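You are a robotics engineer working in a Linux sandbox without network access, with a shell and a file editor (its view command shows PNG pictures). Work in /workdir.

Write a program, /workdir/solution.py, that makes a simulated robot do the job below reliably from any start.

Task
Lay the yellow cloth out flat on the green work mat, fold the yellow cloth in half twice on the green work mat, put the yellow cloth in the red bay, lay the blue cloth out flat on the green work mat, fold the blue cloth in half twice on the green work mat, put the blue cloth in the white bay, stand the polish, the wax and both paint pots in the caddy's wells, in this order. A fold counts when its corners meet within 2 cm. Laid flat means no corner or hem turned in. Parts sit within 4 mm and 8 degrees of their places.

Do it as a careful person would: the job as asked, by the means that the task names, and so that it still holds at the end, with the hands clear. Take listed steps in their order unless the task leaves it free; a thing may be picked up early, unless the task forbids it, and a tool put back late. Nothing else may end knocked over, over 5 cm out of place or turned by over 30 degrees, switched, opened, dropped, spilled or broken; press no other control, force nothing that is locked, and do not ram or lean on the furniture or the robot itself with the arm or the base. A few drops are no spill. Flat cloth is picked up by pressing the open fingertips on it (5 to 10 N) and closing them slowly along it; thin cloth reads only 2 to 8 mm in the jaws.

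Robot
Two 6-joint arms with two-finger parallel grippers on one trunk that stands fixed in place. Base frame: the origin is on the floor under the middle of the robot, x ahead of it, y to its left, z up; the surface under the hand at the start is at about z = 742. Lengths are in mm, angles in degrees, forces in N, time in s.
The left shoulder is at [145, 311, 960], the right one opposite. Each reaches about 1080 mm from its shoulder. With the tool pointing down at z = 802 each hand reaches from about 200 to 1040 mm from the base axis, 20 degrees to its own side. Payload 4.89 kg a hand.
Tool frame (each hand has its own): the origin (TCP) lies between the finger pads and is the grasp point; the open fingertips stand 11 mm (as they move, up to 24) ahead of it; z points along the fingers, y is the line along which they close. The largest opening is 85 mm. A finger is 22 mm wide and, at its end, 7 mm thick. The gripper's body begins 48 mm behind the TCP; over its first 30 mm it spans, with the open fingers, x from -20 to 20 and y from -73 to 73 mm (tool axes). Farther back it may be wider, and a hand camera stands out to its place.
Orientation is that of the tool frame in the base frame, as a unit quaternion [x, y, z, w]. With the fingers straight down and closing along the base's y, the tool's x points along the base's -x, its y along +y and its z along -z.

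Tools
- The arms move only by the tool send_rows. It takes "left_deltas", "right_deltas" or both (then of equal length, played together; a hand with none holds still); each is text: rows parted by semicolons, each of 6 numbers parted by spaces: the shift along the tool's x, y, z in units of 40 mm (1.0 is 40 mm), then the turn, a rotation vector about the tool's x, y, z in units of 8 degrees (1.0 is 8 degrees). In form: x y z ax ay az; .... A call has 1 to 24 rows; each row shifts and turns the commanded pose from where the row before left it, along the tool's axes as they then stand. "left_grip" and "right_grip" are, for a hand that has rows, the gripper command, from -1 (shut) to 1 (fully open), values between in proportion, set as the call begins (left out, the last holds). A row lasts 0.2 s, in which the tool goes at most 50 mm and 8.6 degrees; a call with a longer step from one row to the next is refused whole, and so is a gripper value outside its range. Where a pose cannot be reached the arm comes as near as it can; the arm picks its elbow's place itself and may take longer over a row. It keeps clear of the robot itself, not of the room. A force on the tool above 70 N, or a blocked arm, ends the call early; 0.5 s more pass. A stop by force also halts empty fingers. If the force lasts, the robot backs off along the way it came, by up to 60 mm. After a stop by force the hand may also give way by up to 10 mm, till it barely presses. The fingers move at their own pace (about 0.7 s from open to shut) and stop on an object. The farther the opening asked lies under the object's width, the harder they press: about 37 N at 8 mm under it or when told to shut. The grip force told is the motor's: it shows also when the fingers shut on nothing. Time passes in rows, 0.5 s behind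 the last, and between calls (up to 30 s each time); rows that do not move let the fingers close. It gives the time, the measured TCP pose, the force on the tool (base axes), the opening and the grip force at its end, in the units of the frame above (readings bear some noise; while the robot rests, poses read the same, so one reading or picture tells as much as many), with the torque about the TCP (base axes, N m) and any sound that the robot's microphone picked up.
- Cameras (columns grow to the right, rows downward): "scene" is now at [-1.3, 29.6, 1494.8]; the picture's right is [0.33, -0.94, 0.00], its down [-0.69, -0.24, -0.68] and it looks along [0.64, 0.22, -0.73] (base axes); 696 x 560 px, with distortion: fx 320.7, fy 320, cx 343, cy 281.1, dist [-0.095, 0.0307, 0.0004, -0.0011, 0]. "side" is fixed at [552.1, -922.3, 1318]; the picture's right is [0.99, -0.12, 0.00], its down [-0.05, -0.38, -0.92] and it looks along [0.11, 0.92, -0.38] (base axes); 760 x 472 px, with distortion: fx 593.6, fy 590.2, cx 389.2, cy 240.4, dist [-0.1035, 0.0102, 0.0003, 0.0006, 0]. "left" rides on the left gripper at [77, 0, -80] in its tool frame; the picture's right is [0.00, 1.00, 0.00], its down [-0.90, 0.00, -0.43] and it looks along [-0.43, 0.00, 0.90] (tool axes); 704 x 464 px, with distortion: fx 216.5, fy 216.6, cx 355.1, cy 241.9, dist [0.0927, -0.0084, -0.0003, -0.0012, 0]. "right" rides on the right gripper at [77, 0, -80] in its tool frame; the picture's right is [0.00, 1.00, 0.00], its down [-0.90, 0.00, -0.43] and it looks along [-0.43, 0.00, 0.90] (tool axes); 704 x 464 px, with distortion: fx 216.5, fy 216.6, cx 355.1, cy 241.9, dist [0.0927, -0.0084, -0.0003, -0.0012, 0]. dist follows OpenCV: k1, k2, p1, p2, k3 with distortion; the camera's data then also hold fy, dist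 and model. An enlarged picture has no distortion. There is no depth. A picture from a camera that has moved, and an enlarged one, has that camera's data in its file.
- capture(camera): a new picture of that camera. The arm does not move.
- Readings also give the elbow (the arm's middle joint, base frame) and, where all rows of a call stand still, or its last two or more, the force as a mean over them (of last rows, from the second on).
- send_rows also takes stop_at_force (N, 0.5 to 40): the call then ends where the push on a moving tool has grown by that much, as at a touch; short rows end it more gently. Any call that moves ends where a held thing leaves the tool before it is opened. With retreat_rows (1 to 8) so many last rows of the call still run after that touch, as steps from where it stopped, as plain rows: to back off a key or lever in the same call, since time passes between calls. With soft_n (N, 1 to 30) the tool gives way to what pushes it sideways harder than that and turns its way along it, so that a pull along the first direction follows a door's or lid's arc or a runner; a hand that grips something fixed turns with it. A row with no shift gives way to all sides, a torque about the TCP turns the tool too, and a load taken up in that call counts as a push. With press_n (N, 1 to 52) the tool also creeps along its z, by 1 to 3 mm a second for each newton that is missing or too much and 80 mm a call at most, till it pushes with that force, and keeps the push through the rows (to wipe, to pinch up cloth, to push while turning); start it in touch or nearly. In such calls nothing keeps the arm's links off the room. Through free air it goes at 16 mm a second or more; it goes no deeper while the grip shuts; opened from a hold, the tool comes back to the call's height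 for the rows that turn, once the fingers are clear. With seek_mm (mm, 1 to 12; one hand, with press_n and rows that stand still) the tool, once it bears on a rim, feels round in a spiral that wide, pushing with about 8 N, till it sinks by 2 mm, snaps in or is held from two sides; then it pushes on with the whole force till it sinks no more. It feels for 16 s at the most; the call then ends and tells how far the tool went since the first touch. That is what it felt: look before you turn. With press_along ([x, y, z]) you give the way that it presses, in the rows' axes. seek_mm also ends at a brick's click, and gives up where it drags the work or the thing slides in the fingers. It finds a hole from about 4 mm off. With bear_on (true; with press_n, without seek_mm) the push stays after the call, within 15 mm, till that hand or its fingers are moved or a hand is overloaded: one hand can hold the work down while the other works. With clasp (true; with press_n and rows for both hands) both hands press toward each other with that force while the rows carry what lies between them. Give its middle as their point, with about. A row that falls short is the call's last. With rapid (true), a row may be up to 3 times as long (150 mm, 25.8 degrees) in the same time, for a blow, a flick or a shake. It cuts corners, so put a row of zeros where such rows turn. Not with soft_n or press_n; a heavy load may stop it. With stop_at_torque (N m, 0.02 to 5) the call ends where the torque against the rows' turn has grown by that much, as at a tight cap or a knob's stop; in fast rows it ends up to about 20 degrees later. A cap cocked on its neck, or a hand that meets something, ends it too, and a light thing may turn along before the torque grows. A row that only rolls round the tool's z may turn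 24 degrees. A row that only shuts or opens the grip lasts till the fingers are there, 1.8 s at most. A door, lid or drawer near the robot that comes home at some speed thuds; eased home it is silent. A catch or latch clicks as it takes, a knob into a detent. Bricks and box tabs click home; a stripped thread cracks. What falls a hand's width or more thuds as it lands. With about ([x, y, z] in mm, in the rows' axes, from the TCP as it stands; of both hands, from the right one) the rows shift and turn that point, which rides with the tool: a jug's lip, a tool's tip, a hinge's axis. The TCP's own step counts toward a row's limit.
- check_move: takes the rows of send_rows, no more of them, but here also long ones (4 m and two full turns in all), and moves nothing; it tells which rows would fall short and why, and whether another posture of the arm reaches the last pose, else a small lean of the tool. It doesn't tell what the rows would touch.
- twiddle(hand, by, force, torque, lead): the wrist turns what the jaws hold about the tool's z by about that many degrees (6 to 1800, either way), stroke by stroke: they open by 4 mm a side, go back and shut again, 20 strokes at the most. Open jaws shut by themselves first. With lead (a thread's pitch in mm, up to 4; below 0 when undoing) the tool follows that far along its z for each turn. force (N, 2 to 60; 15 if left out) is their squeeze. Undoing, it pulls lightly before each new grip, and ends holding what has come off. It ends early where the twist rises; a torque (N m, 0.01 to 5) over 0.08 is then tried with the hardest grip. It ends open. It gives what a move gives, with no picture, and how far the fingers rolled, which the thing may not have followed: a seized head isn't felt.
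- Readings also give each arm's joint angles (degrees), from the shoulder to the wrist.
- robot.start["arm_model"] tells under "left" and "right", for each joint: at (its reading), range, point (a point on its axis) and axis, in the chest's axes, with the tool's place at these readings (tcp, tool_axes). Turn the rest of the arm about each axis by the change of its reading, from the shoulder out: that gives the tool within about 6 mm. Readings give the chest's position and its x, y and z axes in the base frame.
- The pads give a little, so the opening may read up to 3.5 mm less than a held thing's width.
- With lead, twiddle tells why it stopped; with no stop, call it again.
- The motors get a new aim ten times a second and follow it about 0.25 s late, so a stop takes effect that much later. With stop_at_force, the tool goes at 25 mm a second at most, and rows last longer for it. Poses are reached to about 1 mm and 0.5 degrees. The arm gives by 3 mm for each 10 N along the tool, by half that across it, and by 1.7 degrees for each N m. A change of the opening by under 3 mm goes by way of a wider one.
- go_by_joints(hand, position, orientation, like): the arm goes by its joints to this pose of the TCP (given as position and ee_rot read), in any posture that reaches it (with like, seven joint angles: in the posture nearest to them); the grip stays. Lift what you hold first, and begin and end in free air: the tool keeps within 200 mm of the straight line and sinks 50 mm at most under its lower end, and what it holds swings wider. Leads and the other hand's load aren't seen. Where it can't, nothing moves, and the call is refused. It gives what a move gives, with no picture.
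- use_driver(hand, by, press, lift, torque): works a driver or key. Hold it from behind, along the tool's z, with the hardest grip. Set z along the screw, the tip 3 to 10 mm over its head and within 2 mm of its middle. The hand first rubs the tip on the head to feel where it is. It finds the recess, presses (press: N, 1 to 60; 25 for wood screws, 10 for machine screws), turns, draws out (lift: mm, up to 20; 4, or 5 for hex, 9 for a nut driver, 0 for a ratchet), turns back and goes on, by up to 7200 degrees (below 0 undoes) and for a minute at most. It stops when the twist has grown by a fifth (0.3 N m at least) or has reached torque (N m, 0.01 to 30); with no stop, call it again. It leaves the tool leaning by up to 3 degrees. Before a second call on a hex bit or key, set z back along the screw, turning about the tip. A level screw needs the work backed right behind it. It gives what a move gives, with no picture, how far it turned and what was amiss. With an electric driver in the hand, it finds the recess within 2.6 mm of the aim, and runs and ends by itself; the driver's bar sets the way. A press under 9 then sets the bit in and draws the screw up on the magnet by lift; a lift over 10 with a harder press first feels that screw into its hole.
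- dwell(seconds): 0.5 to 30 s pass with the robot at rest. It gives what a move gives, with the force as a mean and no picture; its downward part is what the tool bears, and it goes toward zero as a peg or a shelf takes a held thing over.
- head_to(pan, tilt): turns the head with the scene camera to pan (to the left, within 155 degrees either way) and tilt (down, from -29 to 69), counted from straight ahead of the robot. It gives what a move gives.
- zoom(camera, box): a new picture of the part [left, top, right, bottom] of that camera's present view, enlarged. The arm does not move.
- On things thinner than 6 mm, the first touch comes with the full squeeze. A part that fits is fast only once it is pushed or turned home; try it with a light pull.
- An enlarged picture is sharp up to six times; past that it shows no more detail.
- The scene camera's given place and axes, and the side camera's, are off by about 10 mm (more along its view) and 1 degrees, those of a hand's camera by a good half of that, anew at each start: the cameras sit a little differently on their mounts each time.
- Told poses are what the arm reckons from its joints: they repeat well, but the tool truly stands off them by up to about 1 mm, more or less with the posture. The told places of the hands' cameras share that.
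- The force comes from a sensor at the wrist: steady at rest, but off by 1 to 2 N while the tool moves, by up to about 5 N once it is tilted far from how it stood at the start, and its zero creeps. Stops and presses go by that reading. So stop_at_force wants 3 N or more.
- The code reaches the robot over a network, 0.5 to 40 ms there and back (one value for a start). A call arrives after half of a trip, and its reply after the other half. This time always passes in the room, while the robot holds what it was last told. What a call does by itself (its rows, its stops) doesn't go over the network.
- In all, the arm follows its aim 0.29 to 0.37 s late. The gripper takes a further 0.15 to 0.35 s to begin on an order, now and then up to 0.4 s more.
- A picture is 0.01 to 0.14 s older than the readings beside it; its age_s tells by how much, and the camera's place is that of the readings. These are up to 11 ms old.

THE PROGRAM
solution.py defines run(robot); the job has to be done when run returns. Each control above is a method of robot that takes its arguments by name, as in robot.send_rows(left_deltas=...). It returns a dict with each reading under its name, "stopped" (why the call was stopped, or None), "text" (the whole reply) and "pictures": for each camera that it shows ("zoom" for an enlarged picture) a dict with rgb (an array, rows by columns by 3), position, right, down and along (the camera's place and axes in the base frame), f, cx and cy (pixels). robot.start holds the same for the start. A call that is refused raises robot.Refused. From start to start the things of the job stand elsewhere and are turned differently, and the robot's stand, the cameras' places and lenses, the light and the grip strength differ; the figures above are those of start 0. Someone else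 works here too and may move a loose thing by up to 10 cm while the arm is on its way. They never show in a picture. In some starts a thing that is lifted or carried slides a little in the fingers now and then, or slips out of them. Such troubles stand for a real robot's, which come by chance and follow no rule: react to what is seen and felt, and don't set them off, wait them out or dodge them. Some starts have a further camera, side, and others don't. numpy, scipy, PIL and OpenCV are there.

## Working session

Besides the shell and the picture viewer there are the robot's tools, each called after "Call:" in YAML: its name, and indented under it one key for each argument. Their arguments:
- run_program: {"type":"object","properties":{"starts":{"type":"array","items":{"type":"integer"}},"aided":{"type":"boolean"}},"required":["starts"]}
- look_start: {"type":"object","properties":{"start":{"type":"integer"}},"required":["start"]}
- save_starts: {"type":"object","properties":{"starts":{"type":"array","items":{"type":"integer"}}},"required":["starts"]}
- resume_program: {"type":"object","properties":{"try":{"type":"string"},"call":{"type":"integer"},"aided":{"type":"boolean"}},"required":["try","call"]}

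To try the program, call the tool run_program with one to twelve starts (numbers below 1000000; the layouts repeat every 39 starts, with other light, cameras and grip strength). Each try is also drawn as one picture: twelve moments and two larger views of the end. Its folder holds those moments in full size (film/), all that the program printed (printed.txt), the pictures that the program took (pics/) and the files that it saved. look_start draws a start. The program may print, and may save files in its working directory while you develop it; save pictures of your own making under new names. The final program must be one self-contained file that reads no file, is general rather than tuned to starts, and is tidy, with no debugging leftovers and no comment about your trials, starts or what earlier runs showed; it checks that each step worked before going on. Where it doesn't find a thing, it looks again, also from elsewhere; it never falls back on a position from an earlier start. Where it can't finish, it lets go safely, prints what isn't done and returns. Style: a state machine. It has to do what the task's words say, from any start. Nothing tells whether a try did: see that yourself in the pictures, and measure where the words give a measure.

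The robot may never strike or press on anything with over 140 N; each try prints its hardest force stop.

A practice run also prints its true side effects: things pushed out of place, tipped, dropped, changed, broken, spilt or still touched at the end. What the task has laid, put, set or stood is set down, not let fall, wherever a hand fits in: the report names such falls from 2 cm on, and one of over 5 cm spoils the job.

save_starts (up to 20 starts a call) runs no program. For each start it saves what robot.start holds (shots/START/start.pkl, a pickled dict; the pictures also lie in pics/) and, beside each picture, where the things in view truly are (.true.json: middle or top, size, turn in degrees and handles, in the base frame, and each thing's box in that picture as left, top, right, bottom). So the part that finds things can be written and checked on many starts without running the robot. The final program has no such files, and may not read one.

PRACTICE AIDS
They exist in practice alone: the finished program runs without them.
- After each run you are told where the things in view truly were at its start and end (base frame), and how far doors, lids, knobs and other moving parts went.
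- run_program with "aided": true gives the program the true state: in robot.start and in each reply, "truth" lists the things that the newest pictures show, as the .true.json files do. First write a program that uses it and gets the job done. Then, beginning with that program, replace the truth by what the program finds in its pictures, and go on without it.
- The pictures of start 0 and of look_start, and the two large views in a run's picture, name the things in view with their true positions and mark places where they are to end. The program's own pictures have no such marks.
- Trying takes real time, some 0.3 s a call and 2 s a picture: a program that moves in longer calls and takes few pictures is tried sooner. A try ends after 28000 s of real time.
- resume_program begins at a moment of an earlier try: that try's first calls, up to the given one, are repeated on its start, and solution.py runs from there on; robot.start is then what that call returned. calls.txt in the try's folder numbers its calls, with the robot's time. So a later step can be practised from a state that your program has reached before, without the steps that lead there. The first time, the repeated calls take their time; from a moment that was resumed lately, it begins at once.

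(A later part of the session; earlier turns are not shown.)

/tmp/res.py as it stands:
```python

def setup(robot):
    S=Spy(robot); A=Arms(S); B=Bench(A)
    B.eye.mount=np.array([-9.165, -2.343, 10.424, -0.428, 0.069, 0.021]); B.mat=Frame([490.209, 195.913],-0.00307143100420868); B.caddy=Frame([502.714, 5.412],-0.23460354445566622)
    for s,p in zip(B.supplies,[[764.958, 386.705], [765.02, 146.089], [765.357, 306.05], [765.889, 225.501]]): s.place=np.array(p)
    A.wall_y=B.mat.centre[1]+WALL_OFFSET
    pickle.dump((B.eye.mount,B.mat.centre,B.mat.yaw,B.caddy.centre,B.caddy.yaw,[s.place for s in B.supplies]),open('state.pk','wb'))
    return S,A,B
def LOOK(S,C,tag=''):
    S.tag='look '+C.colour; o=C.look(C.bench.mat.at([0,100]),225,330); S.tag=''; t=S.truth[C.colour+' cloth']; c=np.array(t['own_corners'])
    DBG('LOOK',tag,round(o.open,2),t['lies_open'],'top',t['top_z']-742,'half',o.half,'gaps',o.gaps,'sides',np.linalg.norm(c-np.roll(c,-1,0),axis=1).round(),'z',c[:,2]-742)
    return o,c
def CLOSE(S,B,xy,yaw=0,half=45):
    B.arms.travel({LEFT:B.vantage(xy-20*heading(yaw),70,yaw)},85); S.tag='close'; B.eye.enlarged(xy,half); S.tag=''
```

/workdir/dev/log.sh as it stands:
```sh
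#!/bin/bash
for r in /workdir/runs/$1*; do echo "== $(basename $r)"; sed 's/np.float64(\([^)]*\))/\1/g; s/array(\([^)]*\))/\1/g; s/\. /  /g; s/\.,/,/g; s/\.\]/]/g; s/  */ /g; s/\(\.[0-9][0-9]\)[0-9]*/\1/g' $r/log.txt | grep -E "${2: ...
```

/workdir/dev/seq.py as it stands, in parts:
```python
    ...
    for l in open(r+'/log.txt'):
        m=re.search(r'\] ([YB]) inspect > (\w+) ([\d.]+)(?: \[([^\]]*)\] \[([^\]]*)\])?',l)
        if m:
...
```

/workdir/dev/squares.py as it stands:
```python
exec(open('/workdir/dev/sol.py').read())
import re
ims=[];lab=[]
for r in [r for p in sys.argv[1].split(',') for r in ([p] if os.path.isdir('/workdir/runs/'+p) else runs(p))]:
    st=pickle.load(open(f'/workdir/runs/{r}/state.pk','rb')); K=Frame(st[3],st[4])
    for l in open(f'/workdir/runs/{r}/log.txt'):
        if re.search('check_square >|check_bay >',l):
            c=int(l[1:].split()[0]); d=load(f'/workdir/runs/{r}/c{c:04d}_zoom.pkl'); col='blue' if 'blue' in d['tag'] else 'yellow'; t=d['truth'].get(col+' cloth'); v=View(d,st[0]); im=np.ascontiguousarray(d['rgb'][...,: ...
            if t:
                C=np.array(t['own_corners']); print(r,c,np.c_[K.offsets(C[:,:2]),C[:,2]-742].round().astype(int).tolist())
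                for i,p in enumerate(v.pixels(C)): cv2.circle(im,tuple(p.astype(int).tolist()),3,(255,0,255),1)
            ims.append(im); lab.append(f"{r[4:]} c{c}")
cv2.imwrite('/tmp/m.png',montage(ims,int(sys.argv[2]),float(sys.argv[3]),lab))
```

View /tmp/m.png

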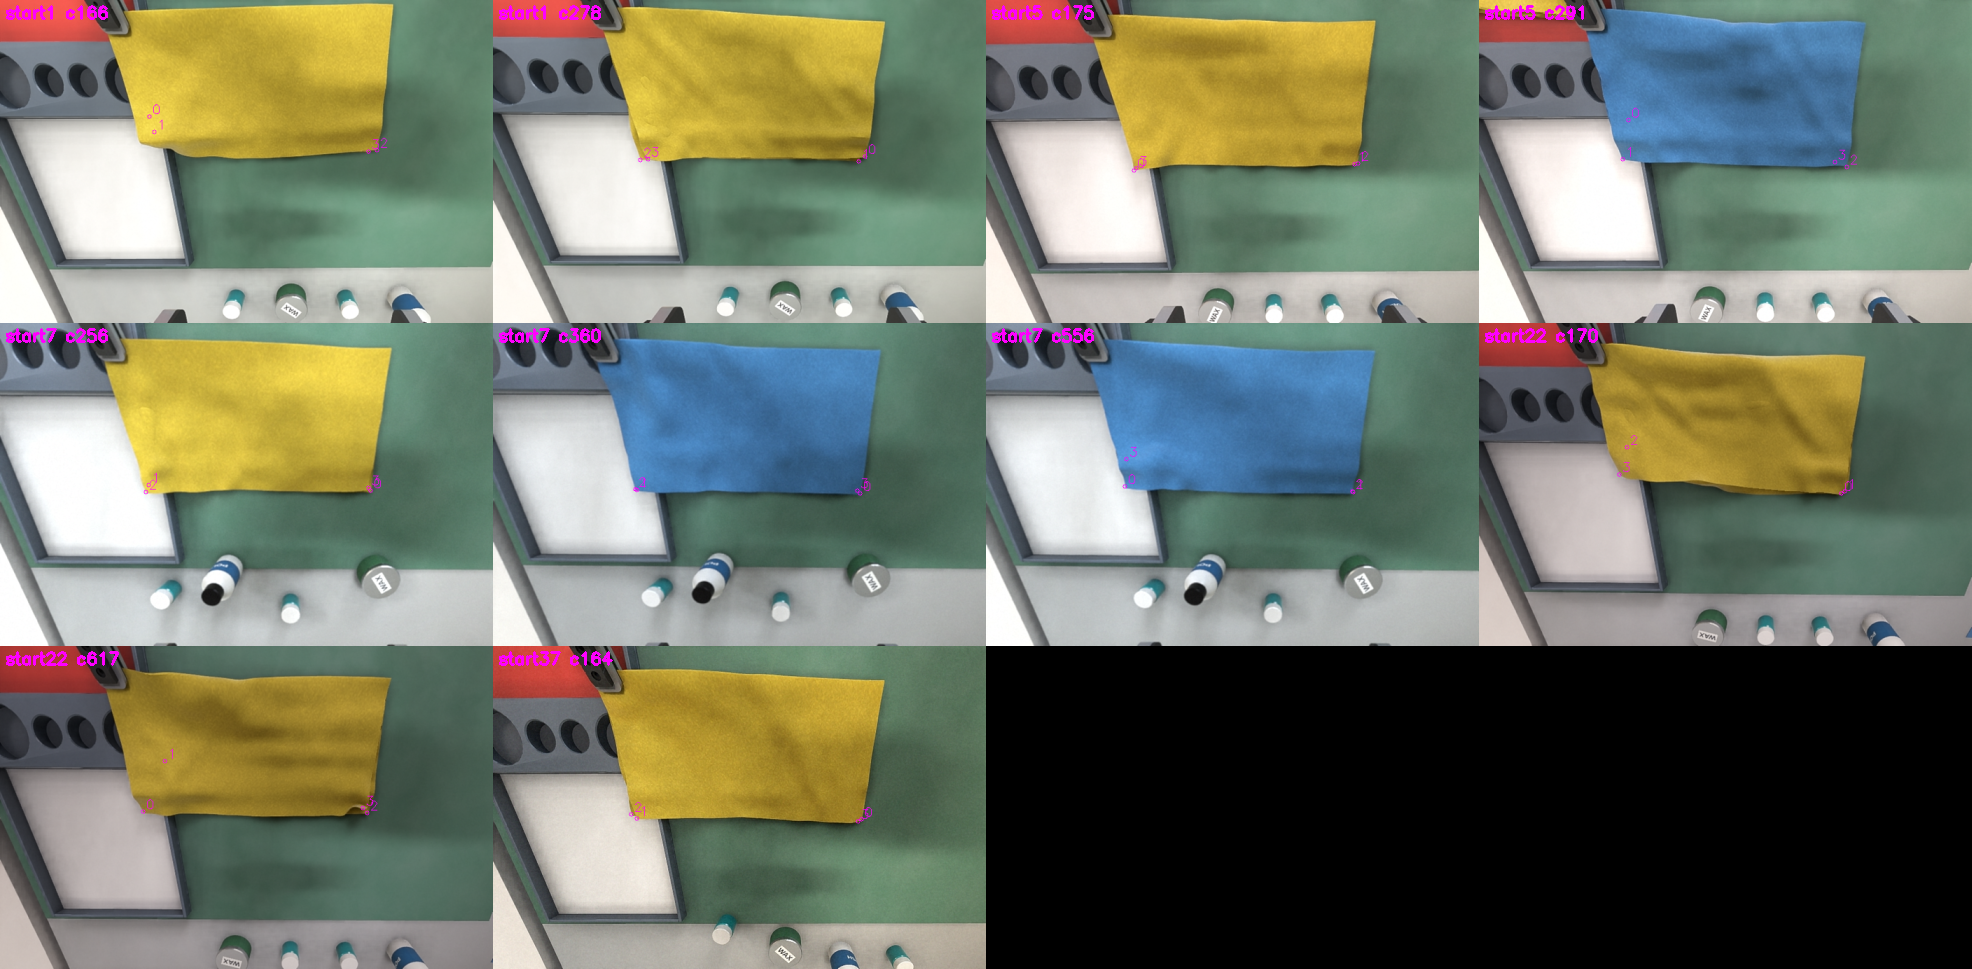

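```bash
cd /workdir; cat dev/e40.py dev/lib3.py dev/res.py; ls runs | tail -32 | tr '\n' ' '; dev/log.sh 07[012] . 200 | head -70
```

```text
def run(robot):
    S,A,B=setup(robot); C=Cloth(B,'yellow'); C.centre=np.array(S.truth['yellow cloth']['centre'][:2]); o=ALL2(S,C,'start'); K=B.caddy
    right, left = C.midline(0)
    frame = Frame((right + left) / 2, bearing(left - right) - 90)
    hold = {h: pose([0, OUTWARD[h] * (norm(left - right) / 2 - 12)], 0, -90) for h in HANDS}
    grips = {h: A.pitched(h, [p, raised(p, FOLD_WAY[0][1])], 24) for h, p in placed(hold, frame, 0).items()}
    C.pinch({h: e[0] for h, e in grips.items()})
    C.carry([{h: e[1] for h, e in grips.items()} | {"step": 16}], rest=0)
    for hx,over,up,dy in [(120,29,24,0),(120,22,24,0),(120,15,24,0),(85,29,24,0),(85,22,24,0),(85,15,24,0),(120,29,40,0),(120,22,40,0),(120,25,14,0),(120,36,24,12),(120,18,24,-10),(70,29,24,0),(70,22,24,0),(120,29,24,0),(120,25,24,0),(120,18,24,0),(120,36,24,0)]:
        start = Frame(K.at([hx + 50, BAY_HALF - over + norm(left - right) / 2]), K.yaw)
        way = laying(hold, start, [-1, 0], FOLD_WAY)
        for st in way:
            s=np.interp(st[LEFT][2],[12,112],[1,0]); st[RIGHT][2] += up*s
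            for h in HANDS: st[h][1]+=dy*s
        C.carry(way,rest=3)
        S.tag=f't {hx} {over} {up} {dy}'; v=View(S.zoom(camera=LEFT,box=[60,20,460,300])['pictures']['zoom']); S.tag=''
        c=OC(S); c=np.c_[K.offsets(c[:,:2]),c[:,2]].round().astype(int)
        DBG(hx,over,up,dy,c.tolist())
        C.carry([dict(st,step=20) for st in way[-2:1:-1]],rest=0)
def CS(S,ideal,tag,col='yellow'):
    c=OC(S,col); D=np.linalg.norm(c[:,:2]-ideal,axis=1); i=D.argmin(); DBG('   ',tag,'d',round(D[i],1),'z',c[i,2],(c[i,:2]-ideal).round())
def PEEK(S,A,k,inward,tag):
    yaw=wrap(bearing(inward)+90+20,180)-20
    A.move(LEFT,raised(A.aims[LEFT],25),pose(k+15*inward-35*heading(yaw),35,yaw),step=20); TIPS(S,tag,LEFT,(275,215,435,335)); CS(S,k,tag)
def ALL(S,C,tag):
    o=C.look(C.bench.mat.at([-20,90]),225,330); c=OC(S,C.colour); D=np.linalg.norm(c[:,None,:2]-o.corners,axis=-1); j=D.argmin(1)
    DBG(tag,f'{o.open:.2f}',' | '.join(f"k{j[i]} g{o.gaps[j[i]]:.0f} d{D[i,j[i]]:.0f} z{c[i,2]:.0f}" for i in range(4))); return o
def ALL2(S,C,tag):
    o=C.find(); c=OC(S,C.colour); D=np.linalg.norm(c[:,None,:2]-o.corners,axis=-1); j=D.argmin(1)
    DBG(tag,f'{o.open:.2f}',S.truth[C.colour+' cloth']['lies_open'],'top',S.truth[C.colour+' cloth']['top_z']-742,o.sides.round(),C.bench.mat.offsets(o.frame.centre).round(),' | '.join(f"k{j[i]} g{o.gaps[j[i]]:.0f} d{D[i,j[i]]:.0f} z{c[i,2]:.0f}" for i in range(4))); return o
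def AROUND(S,B,at,tag,yaws=(-90,0,90)):
    A=B.arms
    for y,d,h,p in [(0,-60,45,0)]+[(y,55,25,33) for y in yaws]:
        q=pose(at-d*heading(y),h,y,p)
        if A.reaches(LEFT,q):
            A.travel({LEFT:q,RIGHT:B.aside()},85); S.tag='t '+tag
            v=B.eye.whole(); u=v.pixels(at_height(at,5)); r=40*216/norm(v.place-at_height(at,5))
            S.zoom(camera=LEFT,box=[int(x) for x in (u[0]-r,u[1]-.7*r,u[0]+r,u[1]+.7*r)]); S.tag=''
import sys,pickle,numpy as np
st=pickle.load(open(f'/workdir/runs/{sys.argv[1]}/state.pk','rb'))
L=lambda v:None if v is None else np.round(v,3).tolist()
open('/tmp/res.py','w').write(f'''
def setup(robot):
    S=Spy(robot); A=Arms(S); B=Bench(A)
    B.eye.mount=np.array({L(st[0])}); B.mat=Frame({L(st[1])},{st[2]}); B.caddy=Frame({L(st[3])},{st[4]})
    for s,p in zip(B.supplies,{[L(p) for p in st[5]]}): s.place=np.array(p)
    A.wall_y=B.mat.centre[1]+WALL_OFFSET
    pickle.dump((B.eye.mount,B.mat.centre,B.mat.yaw,B.caddy.centre,B.caddy.yaw,[s.place for s in B.supplies]),open('state.pk','wb'))
    return S,A,B
def LOOK(S,C,tag=''):
    S.tag='look '+C.colour; o=C.look(C.bench.mat.at([0,100]),225,330); S.tag=''; t=S.truth[C.colour+' cloth']; c=np.array(t['own_corners'])
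    DBG('LOOK',tag,round(o.open,2),t['lies_open'],'top',t['top_z']-742,'half',o.half,'gaps',o.gaps,'sides',np.linalg.norm(c-np.roll(c,-1,0),axis=1).round(),'z',c[:,2]-742)
    return o,c
def CLOSE(S,B,xy,yaw=0,half=45):
    B.arms.travel({{LEFT:B.vantage(xy-20*heading(yaw),70,yaw)}},85); S.tag='close'; B.eye.enlarged(xy,half); S.tag=''
''')
052_start9 053_start9 054_start3 055_start3 056_start3 057_start3 058_start3 059_start3 060_start3 061_start3 062_start10 063_start10 064_start0 064_start12 064_start17 064_start22 064_start5 064_start9 065_start0 066_start0 067_start0 068_start0 069_start17 070_start17 071_start12 072_start17 073_start1 073_start12 073_start22 073_start37 073_start5 073_start7 == 070_start17
[3 335s] start 1.02 0.97 [ 5 4 12 3] worst 2 own 1 [13 21] 8.0 [230 245 249 251 358 330]
[19 362s] hooked tip [-2 -2] 4.0 f 9.0 1.3 [-1.2 -0.1 0.8]
[21 364s] lifted tip [3 1] 10.0 f 9.0 10.4 [-0.6 0.9 0.1]
[23 368s] back tip [7 3] 12.0 f 38.0 35.2 [0.3 0.6 0.6]
[26 373s] hook 1.04 0.98 [5 4 8 3] worst 2 own 1 [ 8 12] 12.0 [244 253 249 250 358 346]
[39 395s] on tip [13 2] 0.0 f 15.0 1.7 [-0.1 0.7 0.9]
[41 396s] pull tip [13 2] 11.0 f -4.0 2.0 [-0.6 0 -0.6]
[44 400s] pull tip [17 3] 12.0 f -4.0 2.0 [-0.4 -0.4 -0.6]
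[49 409s] hinge 1.03 0.98 [5 4 7 3] worst 2 own 1 [ 9 11] 13.0 [241 251 249 250 358 342]
[60 427s] shut ('l', 488, 0, 1.2, 7.94, -6, 1.2)
[68 439s] shut ('l', 488, 0, 1.1, 9.61, 7, 1.9)
[73 446s] pinch0 1.00 0.95 [5 4 0 3] worst 2 own 1 [-2 4] 11.0 [233 242 253 249 353 338]
[82 467s] shut ('l', 488, 0, 1.3, 7.95, 6, 2.5)
[87 475s] pinch45 1.02 0.97 [5 4 0 3] worst 2 own 1 [0 9] 13.0 [240 242 252 248 355 338]
[96 494s] shut ('l', 493, 0, 1.1, 6.19, 4, 2.5)
[101 501s] pinch90 1.02 0.98 [ 5 4 13 3] worst 2 own 1 [14 13] 11.0 [241 242 251 247 357 336]
[117 528s] hooked tip [13 -2] 0.0 f 9.0 2.3 [-0.6 0.3 0.6]
[119 530s] lifted tip [12 -0] 1.0 f 10.0 10.0 [ 0.1 0.3 -0.2]
[121 535s] back tip [12 -0] 1.0 f 38.0 35.1 [0.1 0.4 0 ]
[124 540s] hook 1.03 0.99 [ 4 4 17 3] worst 2 own 1 [12 12] 1.0 [243 246 251 249 357 341]
== 071_start12
[3 301s] start 1.04 0.98 top 6.0 [258 253 259 255] [47 78] k1 g4 d4 z1 | k2 g5 d6 z1 | k3 g0 d2 z1 | k0 g5 d3 z1
[13 324s] shut ('l', 370, 0, 1.7, 5.96, 1, 2.7) ('r', 721, 0, 1.5, 6.48, 3, 3.1)
[17 334s] 120 29 24 0 [[115, 57, 10], [105, 303, 1], [132, 296, 1], [101, 51, 8]]
[20 343s] 120 22 24 0 [[115, 62, 17], [104, 304, 2], [134, 302, 1], [101, 55, 13]]
[23 352s] 120 15 24 0 [[115, 70, 23], [103, 308, 1], [135, 309, 1], [103, 61, 20]]
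[27 361s] 85 29 24 0 [[80, 57, 14], [64, 290, 1], [100, 295, 1], [66, 49, 12]]
[30 370s] 85 22 24 0 [[80, 63, 19], [66, 299, 1], [100, 302, 1], [65, 55, 17]]
[33 378s] 85 15 24 0 [[79, 70, 24], [66, 303, 1], [101, 309, 1], [69, 61, 21]]
[37 388s] 120 29 40 0 [[106, 55, 9], [99, 286, 1], [135, 288, 1], [92, 48, 6]]
[40 397s] 120 22 40 0 [[107, 61, 13], [99, 292, 1], [137, 294, 1], [91, 52, 10]]
[43 406s] 120 25 14 0 [[116, 62, 13], [101, 296, 1], [139, 300, 1], [98, 54, 10]]
[47 415s] 120 36 24 12 [[113, 62, 14], [98, 293, 1], [138, 298, 1], [100, 53, 9]]
[51 425s] 120 18 24 -10 [[114, 60, 11], [102, 294, 1], [138, 296, 1], [101, 52, 7]]
[55 434s] 70 29 24 0 [[67, 59, 14], [48, 290, 1], [87, 294, 1], [50, 49, 16]]
[58 443s] 70 22 24 0 [[68, 66, 20], [50, 297, 1], [89, 300, 1], [50, 55, 21]]
[62 453s] 120 29 24 0 [[119, 63, 8], [102, 294, 2], [140, 292, 1], [99, 50, 5]]
[65 462s] 120 25 24 0 [[119, 65, 11], [99, 295, 2], [141, 295, 1], [99, 52, 8]]
[68 470s] 120 18 24 0 [[120, 69, 18], [103, 301, 1], [142, 302, 1], [100, 56, 18]]
== 072_start17
[3 335s] start 1.02 0.97 [ 5 4 12 3] worst 2 own 1 [13 21] 8.0 [230 245 249 251 358 330]
[19 363s] hooked tip [-1 -2] 2.0 f 9.0 1.7 [-0.5 -0.1 0.5]
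[22 367s] ironed tip [-2 -2] 0.0 f 9.0 0.9 [-0.8 0 3.5]
[24 372s] back tip [6 2] 12.0 f 37.0 34.3 [0 0.4 0.7]
[27 377s] ('iron', 25, 2) 1.03 0.98 [5 4 5 3] worst 2 own 1 [7 9] 12.0 [246 254 250 251 359 348]
[42 403s] hooked tip [-4 -2] 7.0 f 7.0 1.3 [-0.6 -0.8 0.4]
[45 426s] ironed tip [-4 -2] 7.0 f 7.0 1.1 [-0.1 0 3.1]
[47 431s] back tip [4 2] 12.0 f 36.0 34.0 [0.6 0.7 0.5]
[50 436s] ('iron', 30, 20) 0.98 0.94 [4 4 6 3] worst 2 own 1 [9 9] 11.0 [237 244 251 247 344 347]
[63 459s] hooked tip [-11 2] 14.0 f 9.0 1.2 [-3.5 -1.8 2.3]
[66 466s] shut tip [-10 0] 14.0 f 10.0 1.1 [-4.3 -2.8 7.8]
[68 471s] back tip [16 3] 43.0 f 36.0 33.7 [-0.3 0.4 0.3]
[71 476s] ('rev', 18, 8) 0.91 0.86 [6 6 6 4] worst 2 own 1 [5 8] 7.0 [227 222 250 247 328 340]
[81 494s] tug 0.93 0.89 [ 6 6 10 4] worst 2 own 1 [11 11] 10.0 [233 223 253 250 330 347]
```

```bash
cd /workdir; python3 dev/squares.py 073 4 0.7; grep -E "^(18[0-9]|190) " runs/073_start37/trace.txt | cut -c1-210; grep -E "^(37[5-9]|38[0-4]) " runs/073_start7/trace.txt | cut -c1-210;  grep -E "^(27[3-9]|28[01]) " runs/073_start7/trace.txt | cut -c1-210
```

```text
073_start5 187 [[81, 317, 4], [76, 308, 1], [74, 311, 1], [82, 312, 4]]
073_start5 207 [[-48, 61, 8], [-48, 55, 5], [-48, 57, 5], [-49, 56, 9]]
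073_start5 303 [[77, 308, 20], [78, 319, 2], [77, 314, 1], [75, 295, 1]]
073_start7 268 [[119, 307, 1], [117, 313, 6], [114, 319, 1], [117, 303, 1]]
073_start7 286 [[-49, 58, 5], [-56, 57, 12], [-56, 62, 6], [-51, 56, 6]]
073_start7 372 [[123, 305, 1], [118, 313, 2], [122, 312, 4], [121, 302, 1]]
073_start7 389 [[174, 69, 5], [167, 72, 7], [189, 46, 5], [171, 66, 5]]
073_start7 568 [[114, 330, 1], [121, 306, 2], [121, 306, 1], [102, 320, 19]]
073_start37 177 [[77, 304, 1], [78, 315, 1], [79, 316, 1], [79, 300, 1]]
073_start37 196 [[-60, 59, 5], [-61, 60, 7], [-49, 46, 5], [-59, 58, 5]]
180 369.9 r 6 [ 0.  -0.6  9. ] {'stop_at_force': 8} -> [765.2 150.5   3.6] F [0.5, 0.6, -0.4] m -0.45 w 30.5 
181 371.4 r 4 [ 0.  -0.1  1.6] {} -> [765.1 150.6   2. ] F [0.3, 1.2, 0.0] m -0.02 w 30.5 
182 372.9 r 4 [ 0.  -0.1  1.5] {} -> [765.1 150.6   0.8] F [0.6, 0.5, 0.6] m 0.5 w 30.5 
183 374.4 r 4 [ 0.  -0.1  1.3] {} -> [765.1 150.6   0.7] F [0.3, 0.6, 2.2] m 2.07 w 30.5 
184 375.9 r 4 [ 0.  -0.1  0.9] {} -> [765.1 150.6   0.7] F [0.0, 0.5, 3.9] m 3.95 w 30.5 
185 377.4 r 4 [ 0.  -0.   0.3] {} -> [765.1 150.7   0.7] F [-0.6, 0.4, 5.8] m 5.67 w 30.5 
186 378.9 r 1 [0.  2.2 0.1] {'right_grip': -0.4117647058823529} -> [765.3 151.    1.2] F [0.4, -3.2, 6.5] m - w 26.0 
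187 380.9 r 1 [0.  2.1 0.2] {'right_grip': -0.5294117647058824} -> [765.4 154.2   1.4] F [-0.6, -1.0, 7.5] m - w 19.9 
188 382.5 r 1 [0.  2.  0.2] {'right_grip': -0.6470588235294117} -> [765.7 155.7   1.5] F [0.2, -3.1, 6.4] m - w 12.9 
189 384.1 r 1 [0.  1.7 0.2] {'right_grip': -0.7647058823529411} -> [765.7 158.3   1.6] F [0.9, -2.0, 6.7] m - w 10.9 
190 385.6 r 1 [0.  1.9 0.6] {'right_grip': -1.0} -> [766.  160.    1.3] F [0.7, -2.8, 8.4] m - w 8.1 
375 793.3 r 6 [ 0.  -0.6  9. ] {'stop_at_force': 8} -> [554.7  97.7   3.1] F [-0.1, 0.0, 1.6] m 1.44 w 30.0 
376 794.7 r 4 [ 0.  -0.1  1.5] {} -> [554.7  97.4   2.2] F [-0.6, 0.0, 1.5] m 1.41 w 30.0 
377 796.2 r 4 [ 0.  -0.1  1.5] {} -> [554.9  97.4   1.1] F [-0.5, 0.6, 3.8] m 3.69 w 30.0 
378 797.6 r 4 [ 0.  -0.1  0.8] {} -> [554.9  97.5   1.1] F [-0.9, 0.1, 5.9] m 5.68 w 30.0 
379 799.0 r 1 [0.  2.2 0.1] {'right_grip': -0.4117647058823529} -> [555.6  99.3   1.3] F [-0.5, -2.3, 6.7] m - w 25.7 
380 800.5 r 1 [0.  2.1 0.2] {'right_grip': -0.5294117647058824} -> [555.5 101.2   1.1] F [-2.9, -4.2, 9.2] m - w 31.7 
381 801.4 r 1 [0.  2.  0.2] {'right_grip': -0.6470588235294117} -> [556.2 102.5   1.7] F [-1.1, -2.2, 8.4] m - w 14.9 
382 802.8 r 1 [0.  1.7 0.2] {'right_grip': -0.7647058823529411} -> [556.2 104.2   1.8] F [-0.6, -2.0, 7.7] m - w 11.6 
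383 804.2 r 1 [0.  1.9 0.6] {'right_grip': -1.0} -> [556.2 106.1   1.7] F [-1.1, -4.5, 9.5] m - w 9.9 
384 809.8 r 24 [ -10.7 -126.8 -135.5] {} -> [620.9 -58.9  45.4] F [-0.5, 0.0, 0.3] m - w 9.9 
273 571.8 r 4 [ 0.  -0.1  1.3] {} -> [554.  101.    1.5] F [0.3, 0.1, 1.3] m 1.34 w 30.0 
274 573.2 r 4 [ 0.  -0.1  1.3] {} -> [554.3 100.6   1.2] F [-1.1, 1.2, 4.7] m 4.51 w 30.4 
275 574.7 r 4 [ 0.  -0.   0.4] {} -> [554.3 100.7   1.1] F [-1.1, 0.1, 5.6] m 5.47 w 30.4 
276 576.1 r 1 [0.  2.2 0.1] {'right_grip': -0.4117647058823529} -> [554.6 102.1   1.4] F [-0.6, -2.1, 6.5] m - w 26.1 
277 577.6 r 1 [0.  2.1 0.2] {'right_grip': -0.5294117647058824} -> [554.4 104.3   1.6] F [-0.5, -2.4, 6.8] m - w 20.8 
278 579.3 r 1 [0.  2.  0.2] {'right_grip': -0.6470588235294117} -> [554.3 107.1   1.5] F [0.0, 0.2, 2.4] m - w 14.9 stopped in row 1 (right hand): the held thing left the tool;
279 580.8 r 1 [-0.3  1.2  2.4] {'right_grip': -0.7647058823529411} -> [554.7 107.5   1.6] F [-1.3, -1.5, 6.0] m - w 10.9 
280 582.2 r 1 [0.  1.9 0.6] {'right_grip': -1.0} -> [555.  110.3   1.3] F [-0.4, -1.8, 6.0] m - w 3.6 
281 587.6 r 24 [  66.9 -127.6 -128.5] {} -> [376.6  29.1  48.6] F [0.7, 0.1, 1.0] m - w 3.3 
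```

View /tmp/m.png

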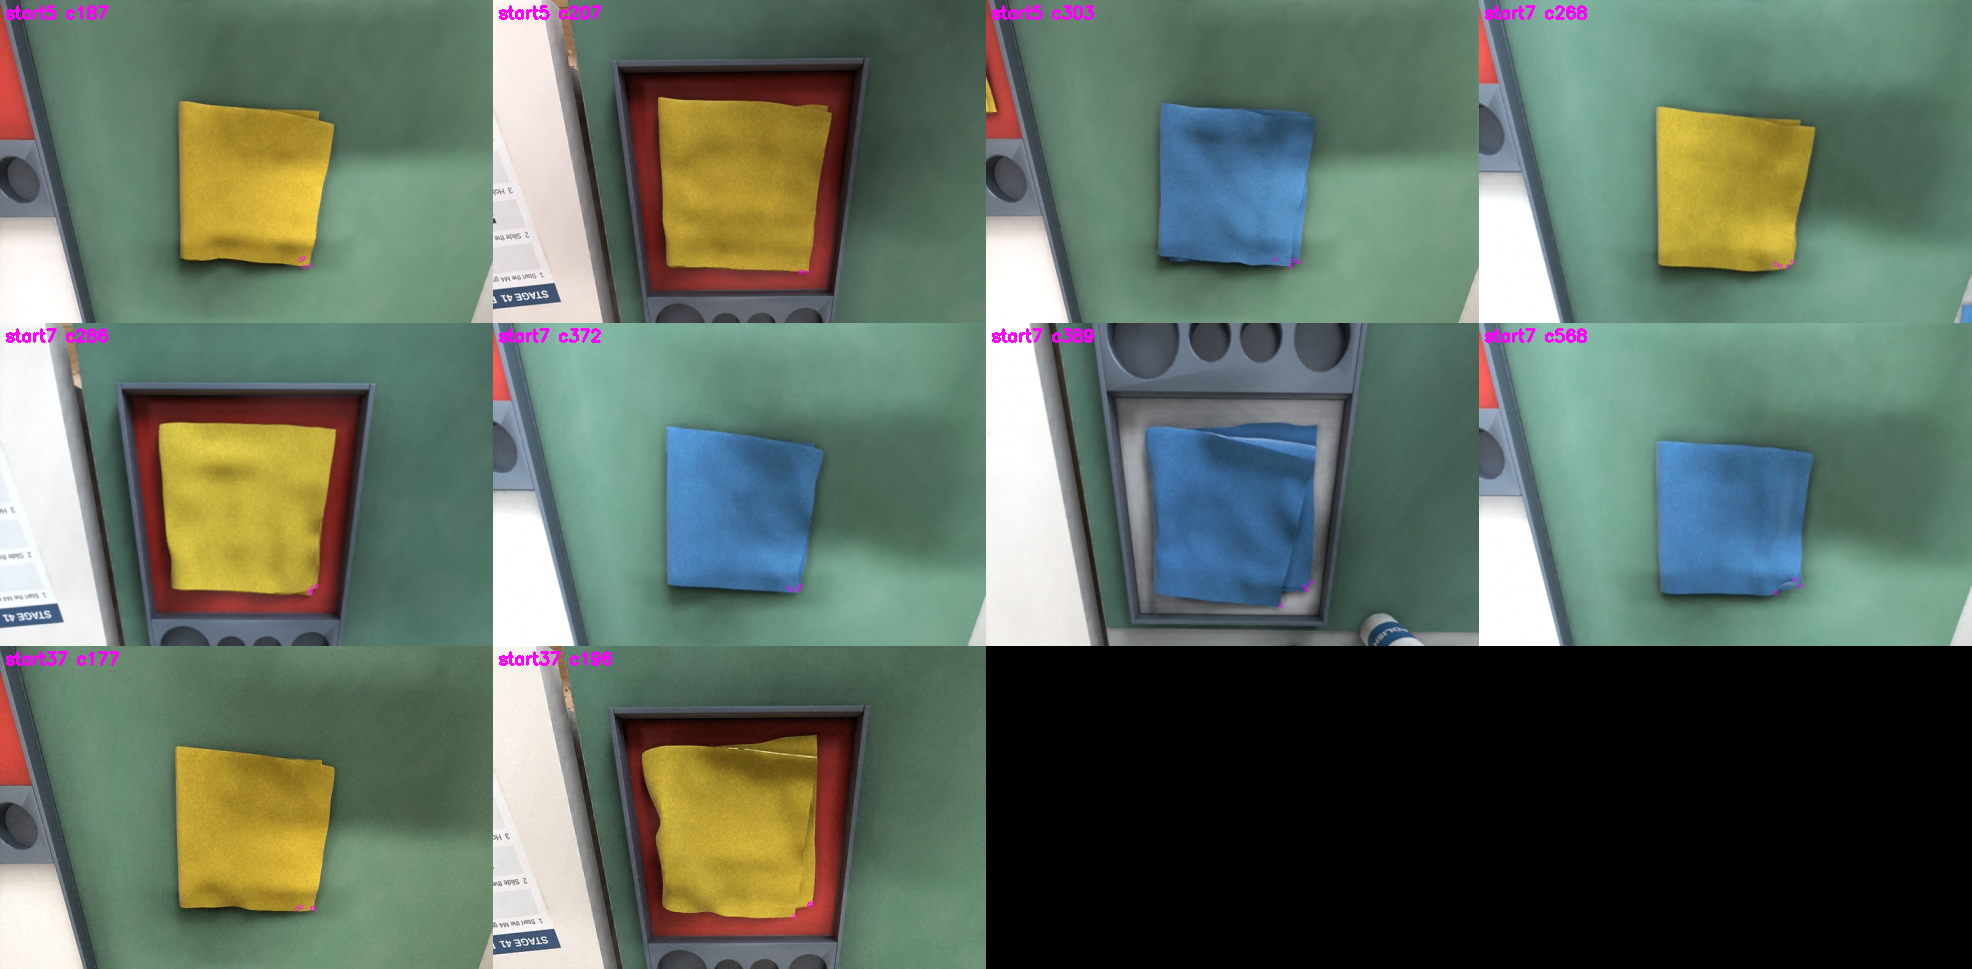

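```bash
cd /workdir; dev/log.sh 06[23] . 170 | head -90; ls -t dev/e*.py | head -12; grep -h "loop" runs/05*/log.txt runs/064*/log.txt runs/04*/log.txt | cut -c1-80
```

```text
== 062_start10
[6 320s] down 32.5 [ 0.5 -0.2 0.5] 13 [[83, 291, 3], [86, 304, 1], [86, 301, 3], [82, 294, 3]]
[9 323s] w22 22.3 [ 0.5 -0.6 0.2] 13 [[83, 291, 3], [86, 304, 1], [86, 300, 3], [82, 294, 3]]
[12 327s] w12 10.4 [ 0.4 -0.9 -0.1] 14 [[84, 292, 3], [88, 305, 1], [91, 292, 4], [83, 295, 3]]
[15 330s] w0 2.3 [ 0.8 -1.6 1.5] 20 [[85, 294, 3], [89, 305, 1], [94, 286, 4], [84, 297, 3]]
[17 333s] up 2.3 [ 0.1 -2.5 0.6] 29 [[50, 180, 3], [58, 181, 4], [45, 155, 4], [52, 183, 3]]
[19 337s] rim 2.3 [-0.2 -0.7 -1.2] 33 [[-45, 133, 2], [-41, 138, 1], [-33, 107, 7], [-46, 134, 2]]
[21 340s] in 2.3 [ 0.1 -1 -0.6] 35 [[-51, 65, 8], [-47, 67, 9], [-35, 37, 5], [-53, 67, 9]]
[26 347s] end 85.3 [ 0 -0.5 0.3] 35 [[-51, 65, 8], [-47, 67, 9], [-35, 37, 5], [-53, 67, 9]]
== 063_start10
[9 326s] -0.65 [ 1.6 -1.3 -1.1 -0 0 -0 ]
[10 326s] down 30.4 [ 0.1 -0.3 5.2] 13 [[83, 291, 3], [86, 304, 1], [86, 301, 3], [82, 294, 3]]
[12 328s] w25 25.5 [-0.5 -1.1 6 ] 13 [[83, 291, 3], [86, 304, 1], [86, 301, 3], [82, 294, 3]]
[14 329s] w20 19.7 [-0.1 -1.6 4.9] 14 [[83, 290, 3], [86, 304, 1], [86, 300, 3], [82, 293, 3]]
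[16 330s] w15 13.6 [ 0.4 -2 4.3] 13 [[83, 290, 3], [86, 303, 1], [86, 300, 3], [82, 293, 3]]
[18 332s] w10 9.6 [-0.1 -2.8 4.4] 15 [[83, 290, 3], [87, 304, 1], [86, 300, 3], [82, 293, 3]]
[20 333s] w0 3.2 [ 0.3 -2.5 4.4] 14 [[84, 292, 3], [88, 305, 1], [88, 301, 3], [84, 295, 3]]
[22 336s] up 3.2 [ 0.3 -2.3 0.8] 9 [[51, 193, 4], [59, 198, 4], [57, 196, 5], [52, 196, 4]]
[24 341s] rim 3.2 [ 0 -0.7 -1.3] 7 [[-51, 140, 3], [-49, 147, 3], [-49, 144, 4], [-52, 142, 3]]
[26 344s] in 3.2 [ 0.1 -0.8 -0.3] 4 [[-57, 70, 8], [-54, 73, 9], [-55, 71, 10], [-58, 73, 8]]
[31 350s] end 84.7 [ 0.7 -0.2 0.4] 4 [[-57, 70, 8], [-54, 73, 9], [-55, 71, 10], [-58, 73, 8]]
dev/e41.py
dev/e40.py
dev/e39.py
dev/e38.py
dev/e37.py
dev/e36.py
dev/e35.py
dev/ear.py
dev/e34.py
dev/e33.py
dev/e32.py
dev/e31.py
[161 321s]    loop 1.7
[706 1363s]    loop 1.6
[157 311s]    loop 1.7
[456 965s]    loop 1.7
[137 271s]    loop 2.6
[520 1083s]    loop 2.3
[429 915s]    loop 698 -4.148571428571428 14.5 3.9
[50 311s]    loop 2.8
[40 299s]    loop 2.3
```

```bash
cd /workdir; for r in 1 12 22 37 5 7; do dev/log.sh 073_start$r 'inspect|SETB' 130 | awk -v r=$r '/^==/{on=($2=="073_start" r)} on' | sed 's/inspect > //; s/^\[\([0-9]*\) [0-9]*s\]/\1/; s/T \([0-9.]*\) .*/T\1/' | head -${N:-17} | tr '\n' ';'; echo; done; dev/log.sh 073_start5 'B inspect' 130 | sed 's/inspect > //; s/^\[\([0-9]*\) [0-9]*s\]/\1/; s/T \([0-9.]*\) .*/T\1/' | head -8 | tr '\n' ';';  dev/log.sh 073_start7 'B inspect' 130 | sed 's/inspect > //; s/^\[\([0-9]*\) [0-9]*s\]/\1/; s/T \([0-9.]*\) .*/T\1/' | head -8 | tr '\n' ';'; HALF=165 python3 dev/story.py 7 0.85 073_start12:60-200 073_start7:60-240
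```

```text
== 073_start1;60 Y trail 0.21 T0.22;75 Y spread 0.42 T0.4;92 Y spread 0.77 T0.74;117 Y smooth 0.88 [228 260 225 238] [8 1 3 1] u3.0 T0.83;127 Y stretch 1.00 [253 260 251 242] [8 3 5 2] u2.6 T0.94;137 Y fold_once 1.02 [254 262 252 249] [5 4 4 1] u2.6 T0.98;171 Y spread 0.52 T0.48;186 Y spread 0.39 T0.38;204 Y spread 0.53 T0.51;229 Y spread 0.71 T0.68;245 Y smooth 0.95 [244 253 241 256] [1 6 6 3] u4.2 T0.9;255 Y fold_once 1.00 [249 254 250 256] [2 3 5 2] u2.6 T0.94;283 Y spread 0.52 T0.49;297 Y spread 0.44 T0.42;323 Y spread 0.84 T0.79;339 Y smooth 0.90 [226 263 225 250] [4 5 2 0] u2.9 T0.85;
== 073_start12;60 Y trail 0.33 T0.32;73 Y spread 0.65 T0.61;91 Y spread 0.52 T0.5;109 Y smooth 0.89 [228 263 198 253] [5 0 0 0] u6.0 T0.83;119 Y stretch 1.00 [253 261 228 254] [5 2 0 0] u1.7 T0.95;130 Y turn_out 1.02 [254 264 246 257] [4 2 9 0] u1.7 T0.97;141 Y turn_out 1.03 [252 259 254 258] [ 4 0 16 0] u1.7 T0.97;141 SETBACK turn_out a corner of the yellow cloth is out of reach ([573, 375, 331, 0, 0, -0], 84.7) ([ 426, -126, 201, 50, ;143 Y spread 1.03 [252 258 254 258] [ 5 0 16 0] u1.7 T0.97;160 Y smooth 0.93 [230 254 232 262] [ 2 0 1 15] u2.9 T0.89;174 Y stretch 0.93 [231 255 233 260] [ 2 1 1 15] u2.4 T0.89;185 Y stretch 0.93 [230 260 232 258] [ 4 0 3 14] u2.8 T0.89;198 Y stretch 0.95 [232 262 233 263] [ 3 1 2 15] u2.3 T0.9;208 Y spread 0.94 [231 261 231 260] [ 3 1 2 14] u2.6 T0.9;224 Y spread 0.80 T0.75;242 Y spread 0.86 [247 233 248 226] [ 2 4 1 14] u14.6 T0.83;
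== 073_start22;60 Y trail 0.21 T0.21;73 Y spread 0.37 T0.35;89 Y spread 0.47 T0.45;107 Y spread 0.48 T0.45;128 Y smooth 0.96 [231 254 238 244] [0 5 4 2] u5.1 T0.9;138 Y stretch 0.99 [238 254 250 250] [3 3 4 4] u3.2 T0.94;148 Y fold_once 1.01 [245 258 253 253] [6 4 3 5] u3.0 T0.96;175 Y spread 0.51 T0.47;191 Y spread 0.51 T0.49;207 Y spread 0.47 T0.46;226 Y spread 0.70 T0.67;242 Y spread 0.84 T0.8;260 Y spread 0.88 [228 233 232 248] [ 3 2 0 31] u8.8 T0.84;275 Y smooth 0.91 [244 250 218 249] [8 2 1 4] u11.9 T0.87;286 Y turn_out 1.00 [251 252 245 252] [ 3 3 1 10] u3.4 T0.94;298 Y turn_out 1.01 [250 252 249 254] [ 3 3 2 14] u2.9 T0.95;
== 073_start37;58 Y trail 0.28 T0.28;74 Y spread 0.36 T0.36;94 Y spread 0.48 T0.46;112 Y spread 0.77 T0.73;130 Y smooth 0.90 [225 249 225 256] [0 2 5 0] u3.7 T0.86;140 Y fold_once 1.02 [254 252 256 258] [3 4 6 3] u3.8 T0.98;209 SETBACK trail the fingers missed the cloth ([673, -6, 28, -74, -0, 1], 29.7) ([ 428, -272, 199, 50, 0, 0], 85.1);213 Y spread 0.26 T0.25;225 Y spread 0.34 T0.33;241 SETBACK spread the fingers missed the cloth ([720, 318, 25, -43, 0, 0], 30.0) ([763, 107, 2, 137, -0, -0], 2.0);247 Y spread 0.34 T0.33;263 Y spread 0.30 T0.29;281 Y spread 0.32 T0.31;298 Y spread 0.76 T0.71;315 Y spread 0.88 [219 227 229 248] [0 0 0 2] u4.0 T0.82;331 Y spread 0.95 [246 224 246 244] [2 3 0 4] u11.3 T0.9;
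== 073_start5;60 Y trail 0.29 T0.29;71 Y spread 0.39 T0.39;87 Y spread 0.80 T0.76;107 Y spread 0.74 T0.7;124 Y spread 0.74 T0.69;142 Y smooth 0.92 [223 253 245 254] [4 0 4 4] u12.2 T0.88;152 Y fold_once 1.02 [251 255 249 252] [3 0 5 1] u2.8 T0.97;209 B trail 0.31 T0.28;223 B spread 0.44 T0.43;240 B spread 0.54 T0.52;258 B smooth 0.91 [224 253 242 242] [2 0 3 4] u4.6 T0.87;269 B fold_once 0.99 [251 252 249 244] [1 2 2 4] u2.6 T0.93;319 B spread 0.58 T0.56;335 B spread 0.47 T0.45;353 B spread 0.75 T0.72;370 B smooth 0.81 T0.76;
== 073_start7;50 Y trail 0.28 T0.28;68 Y spread 0.37 T0.37;86 Y spread 0.57 T0.54;101 Y spread 0.34 T0.32;118 Y spread 0.80 T0.76;138 Y smooth 0.91 [223 252 232 251] [ 0 1 23 0] u2.4 T0.85;149 Y spread 1.00 [255 254 251 250] [ 4 3 27 4] u2.4 T0.96;164 Y smooth 0.95 [251 253 243 259] [ 8 25 4 6] u5.2 T0.91;175 Y spread 1.02 [256 254 251 258] [ 4 29 3 3] u2.4 T0.97;190 Y smooth 0.95 [255 255 239 258] [ 8 26 3 3] u5.8 T0.92;198 Y spread 1.02 [255 254 250 257] [ 3 28 4 1] u2.4 T0.97;216 Y smooth 0.94 [235 254 229 252] [11 0 0 2] u2.3 T0.89;224 Y turn_out 1.04 [255 254 259 252] [12 4 5 3] u2.2 T0.97;233 Y fold_once 1.05 [255 257 259 255] [7 4 6 2] u2.3 T0.98;288 B trail 0.26 T0.26;302 B spread 0.31 T0.3;
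== 073_start5;209 B trail 0.31 T0.28;223 B spread 0.44 T0.43;240 B spread 0.54 T0.52;258 B smooth 0.91 [224 253 242 242] [2 0 3 4] u4.6 T0.87;269 B fold_once 0.99 [251 252 249 244] [1 2 2 4] u2.6 T0.93;319 B spread 0.58 T0.56;335 B spread 0.47 T0.45;== 073_start7;288 B trail 0.26 T0.26;302 B spread 0.31 T0.3;327 B smooth 0.90 [223 256 222 252] [0 4 3 1] u2.4 T0.86;338 B fold_once 1.02 [254 255 254 252] [2 3 2 2] u2.4 T0.97;404 B spread 0.37 T0.36;424 B spread 0.44 T0.41;440 B spread 0.42 T0.4;25
```

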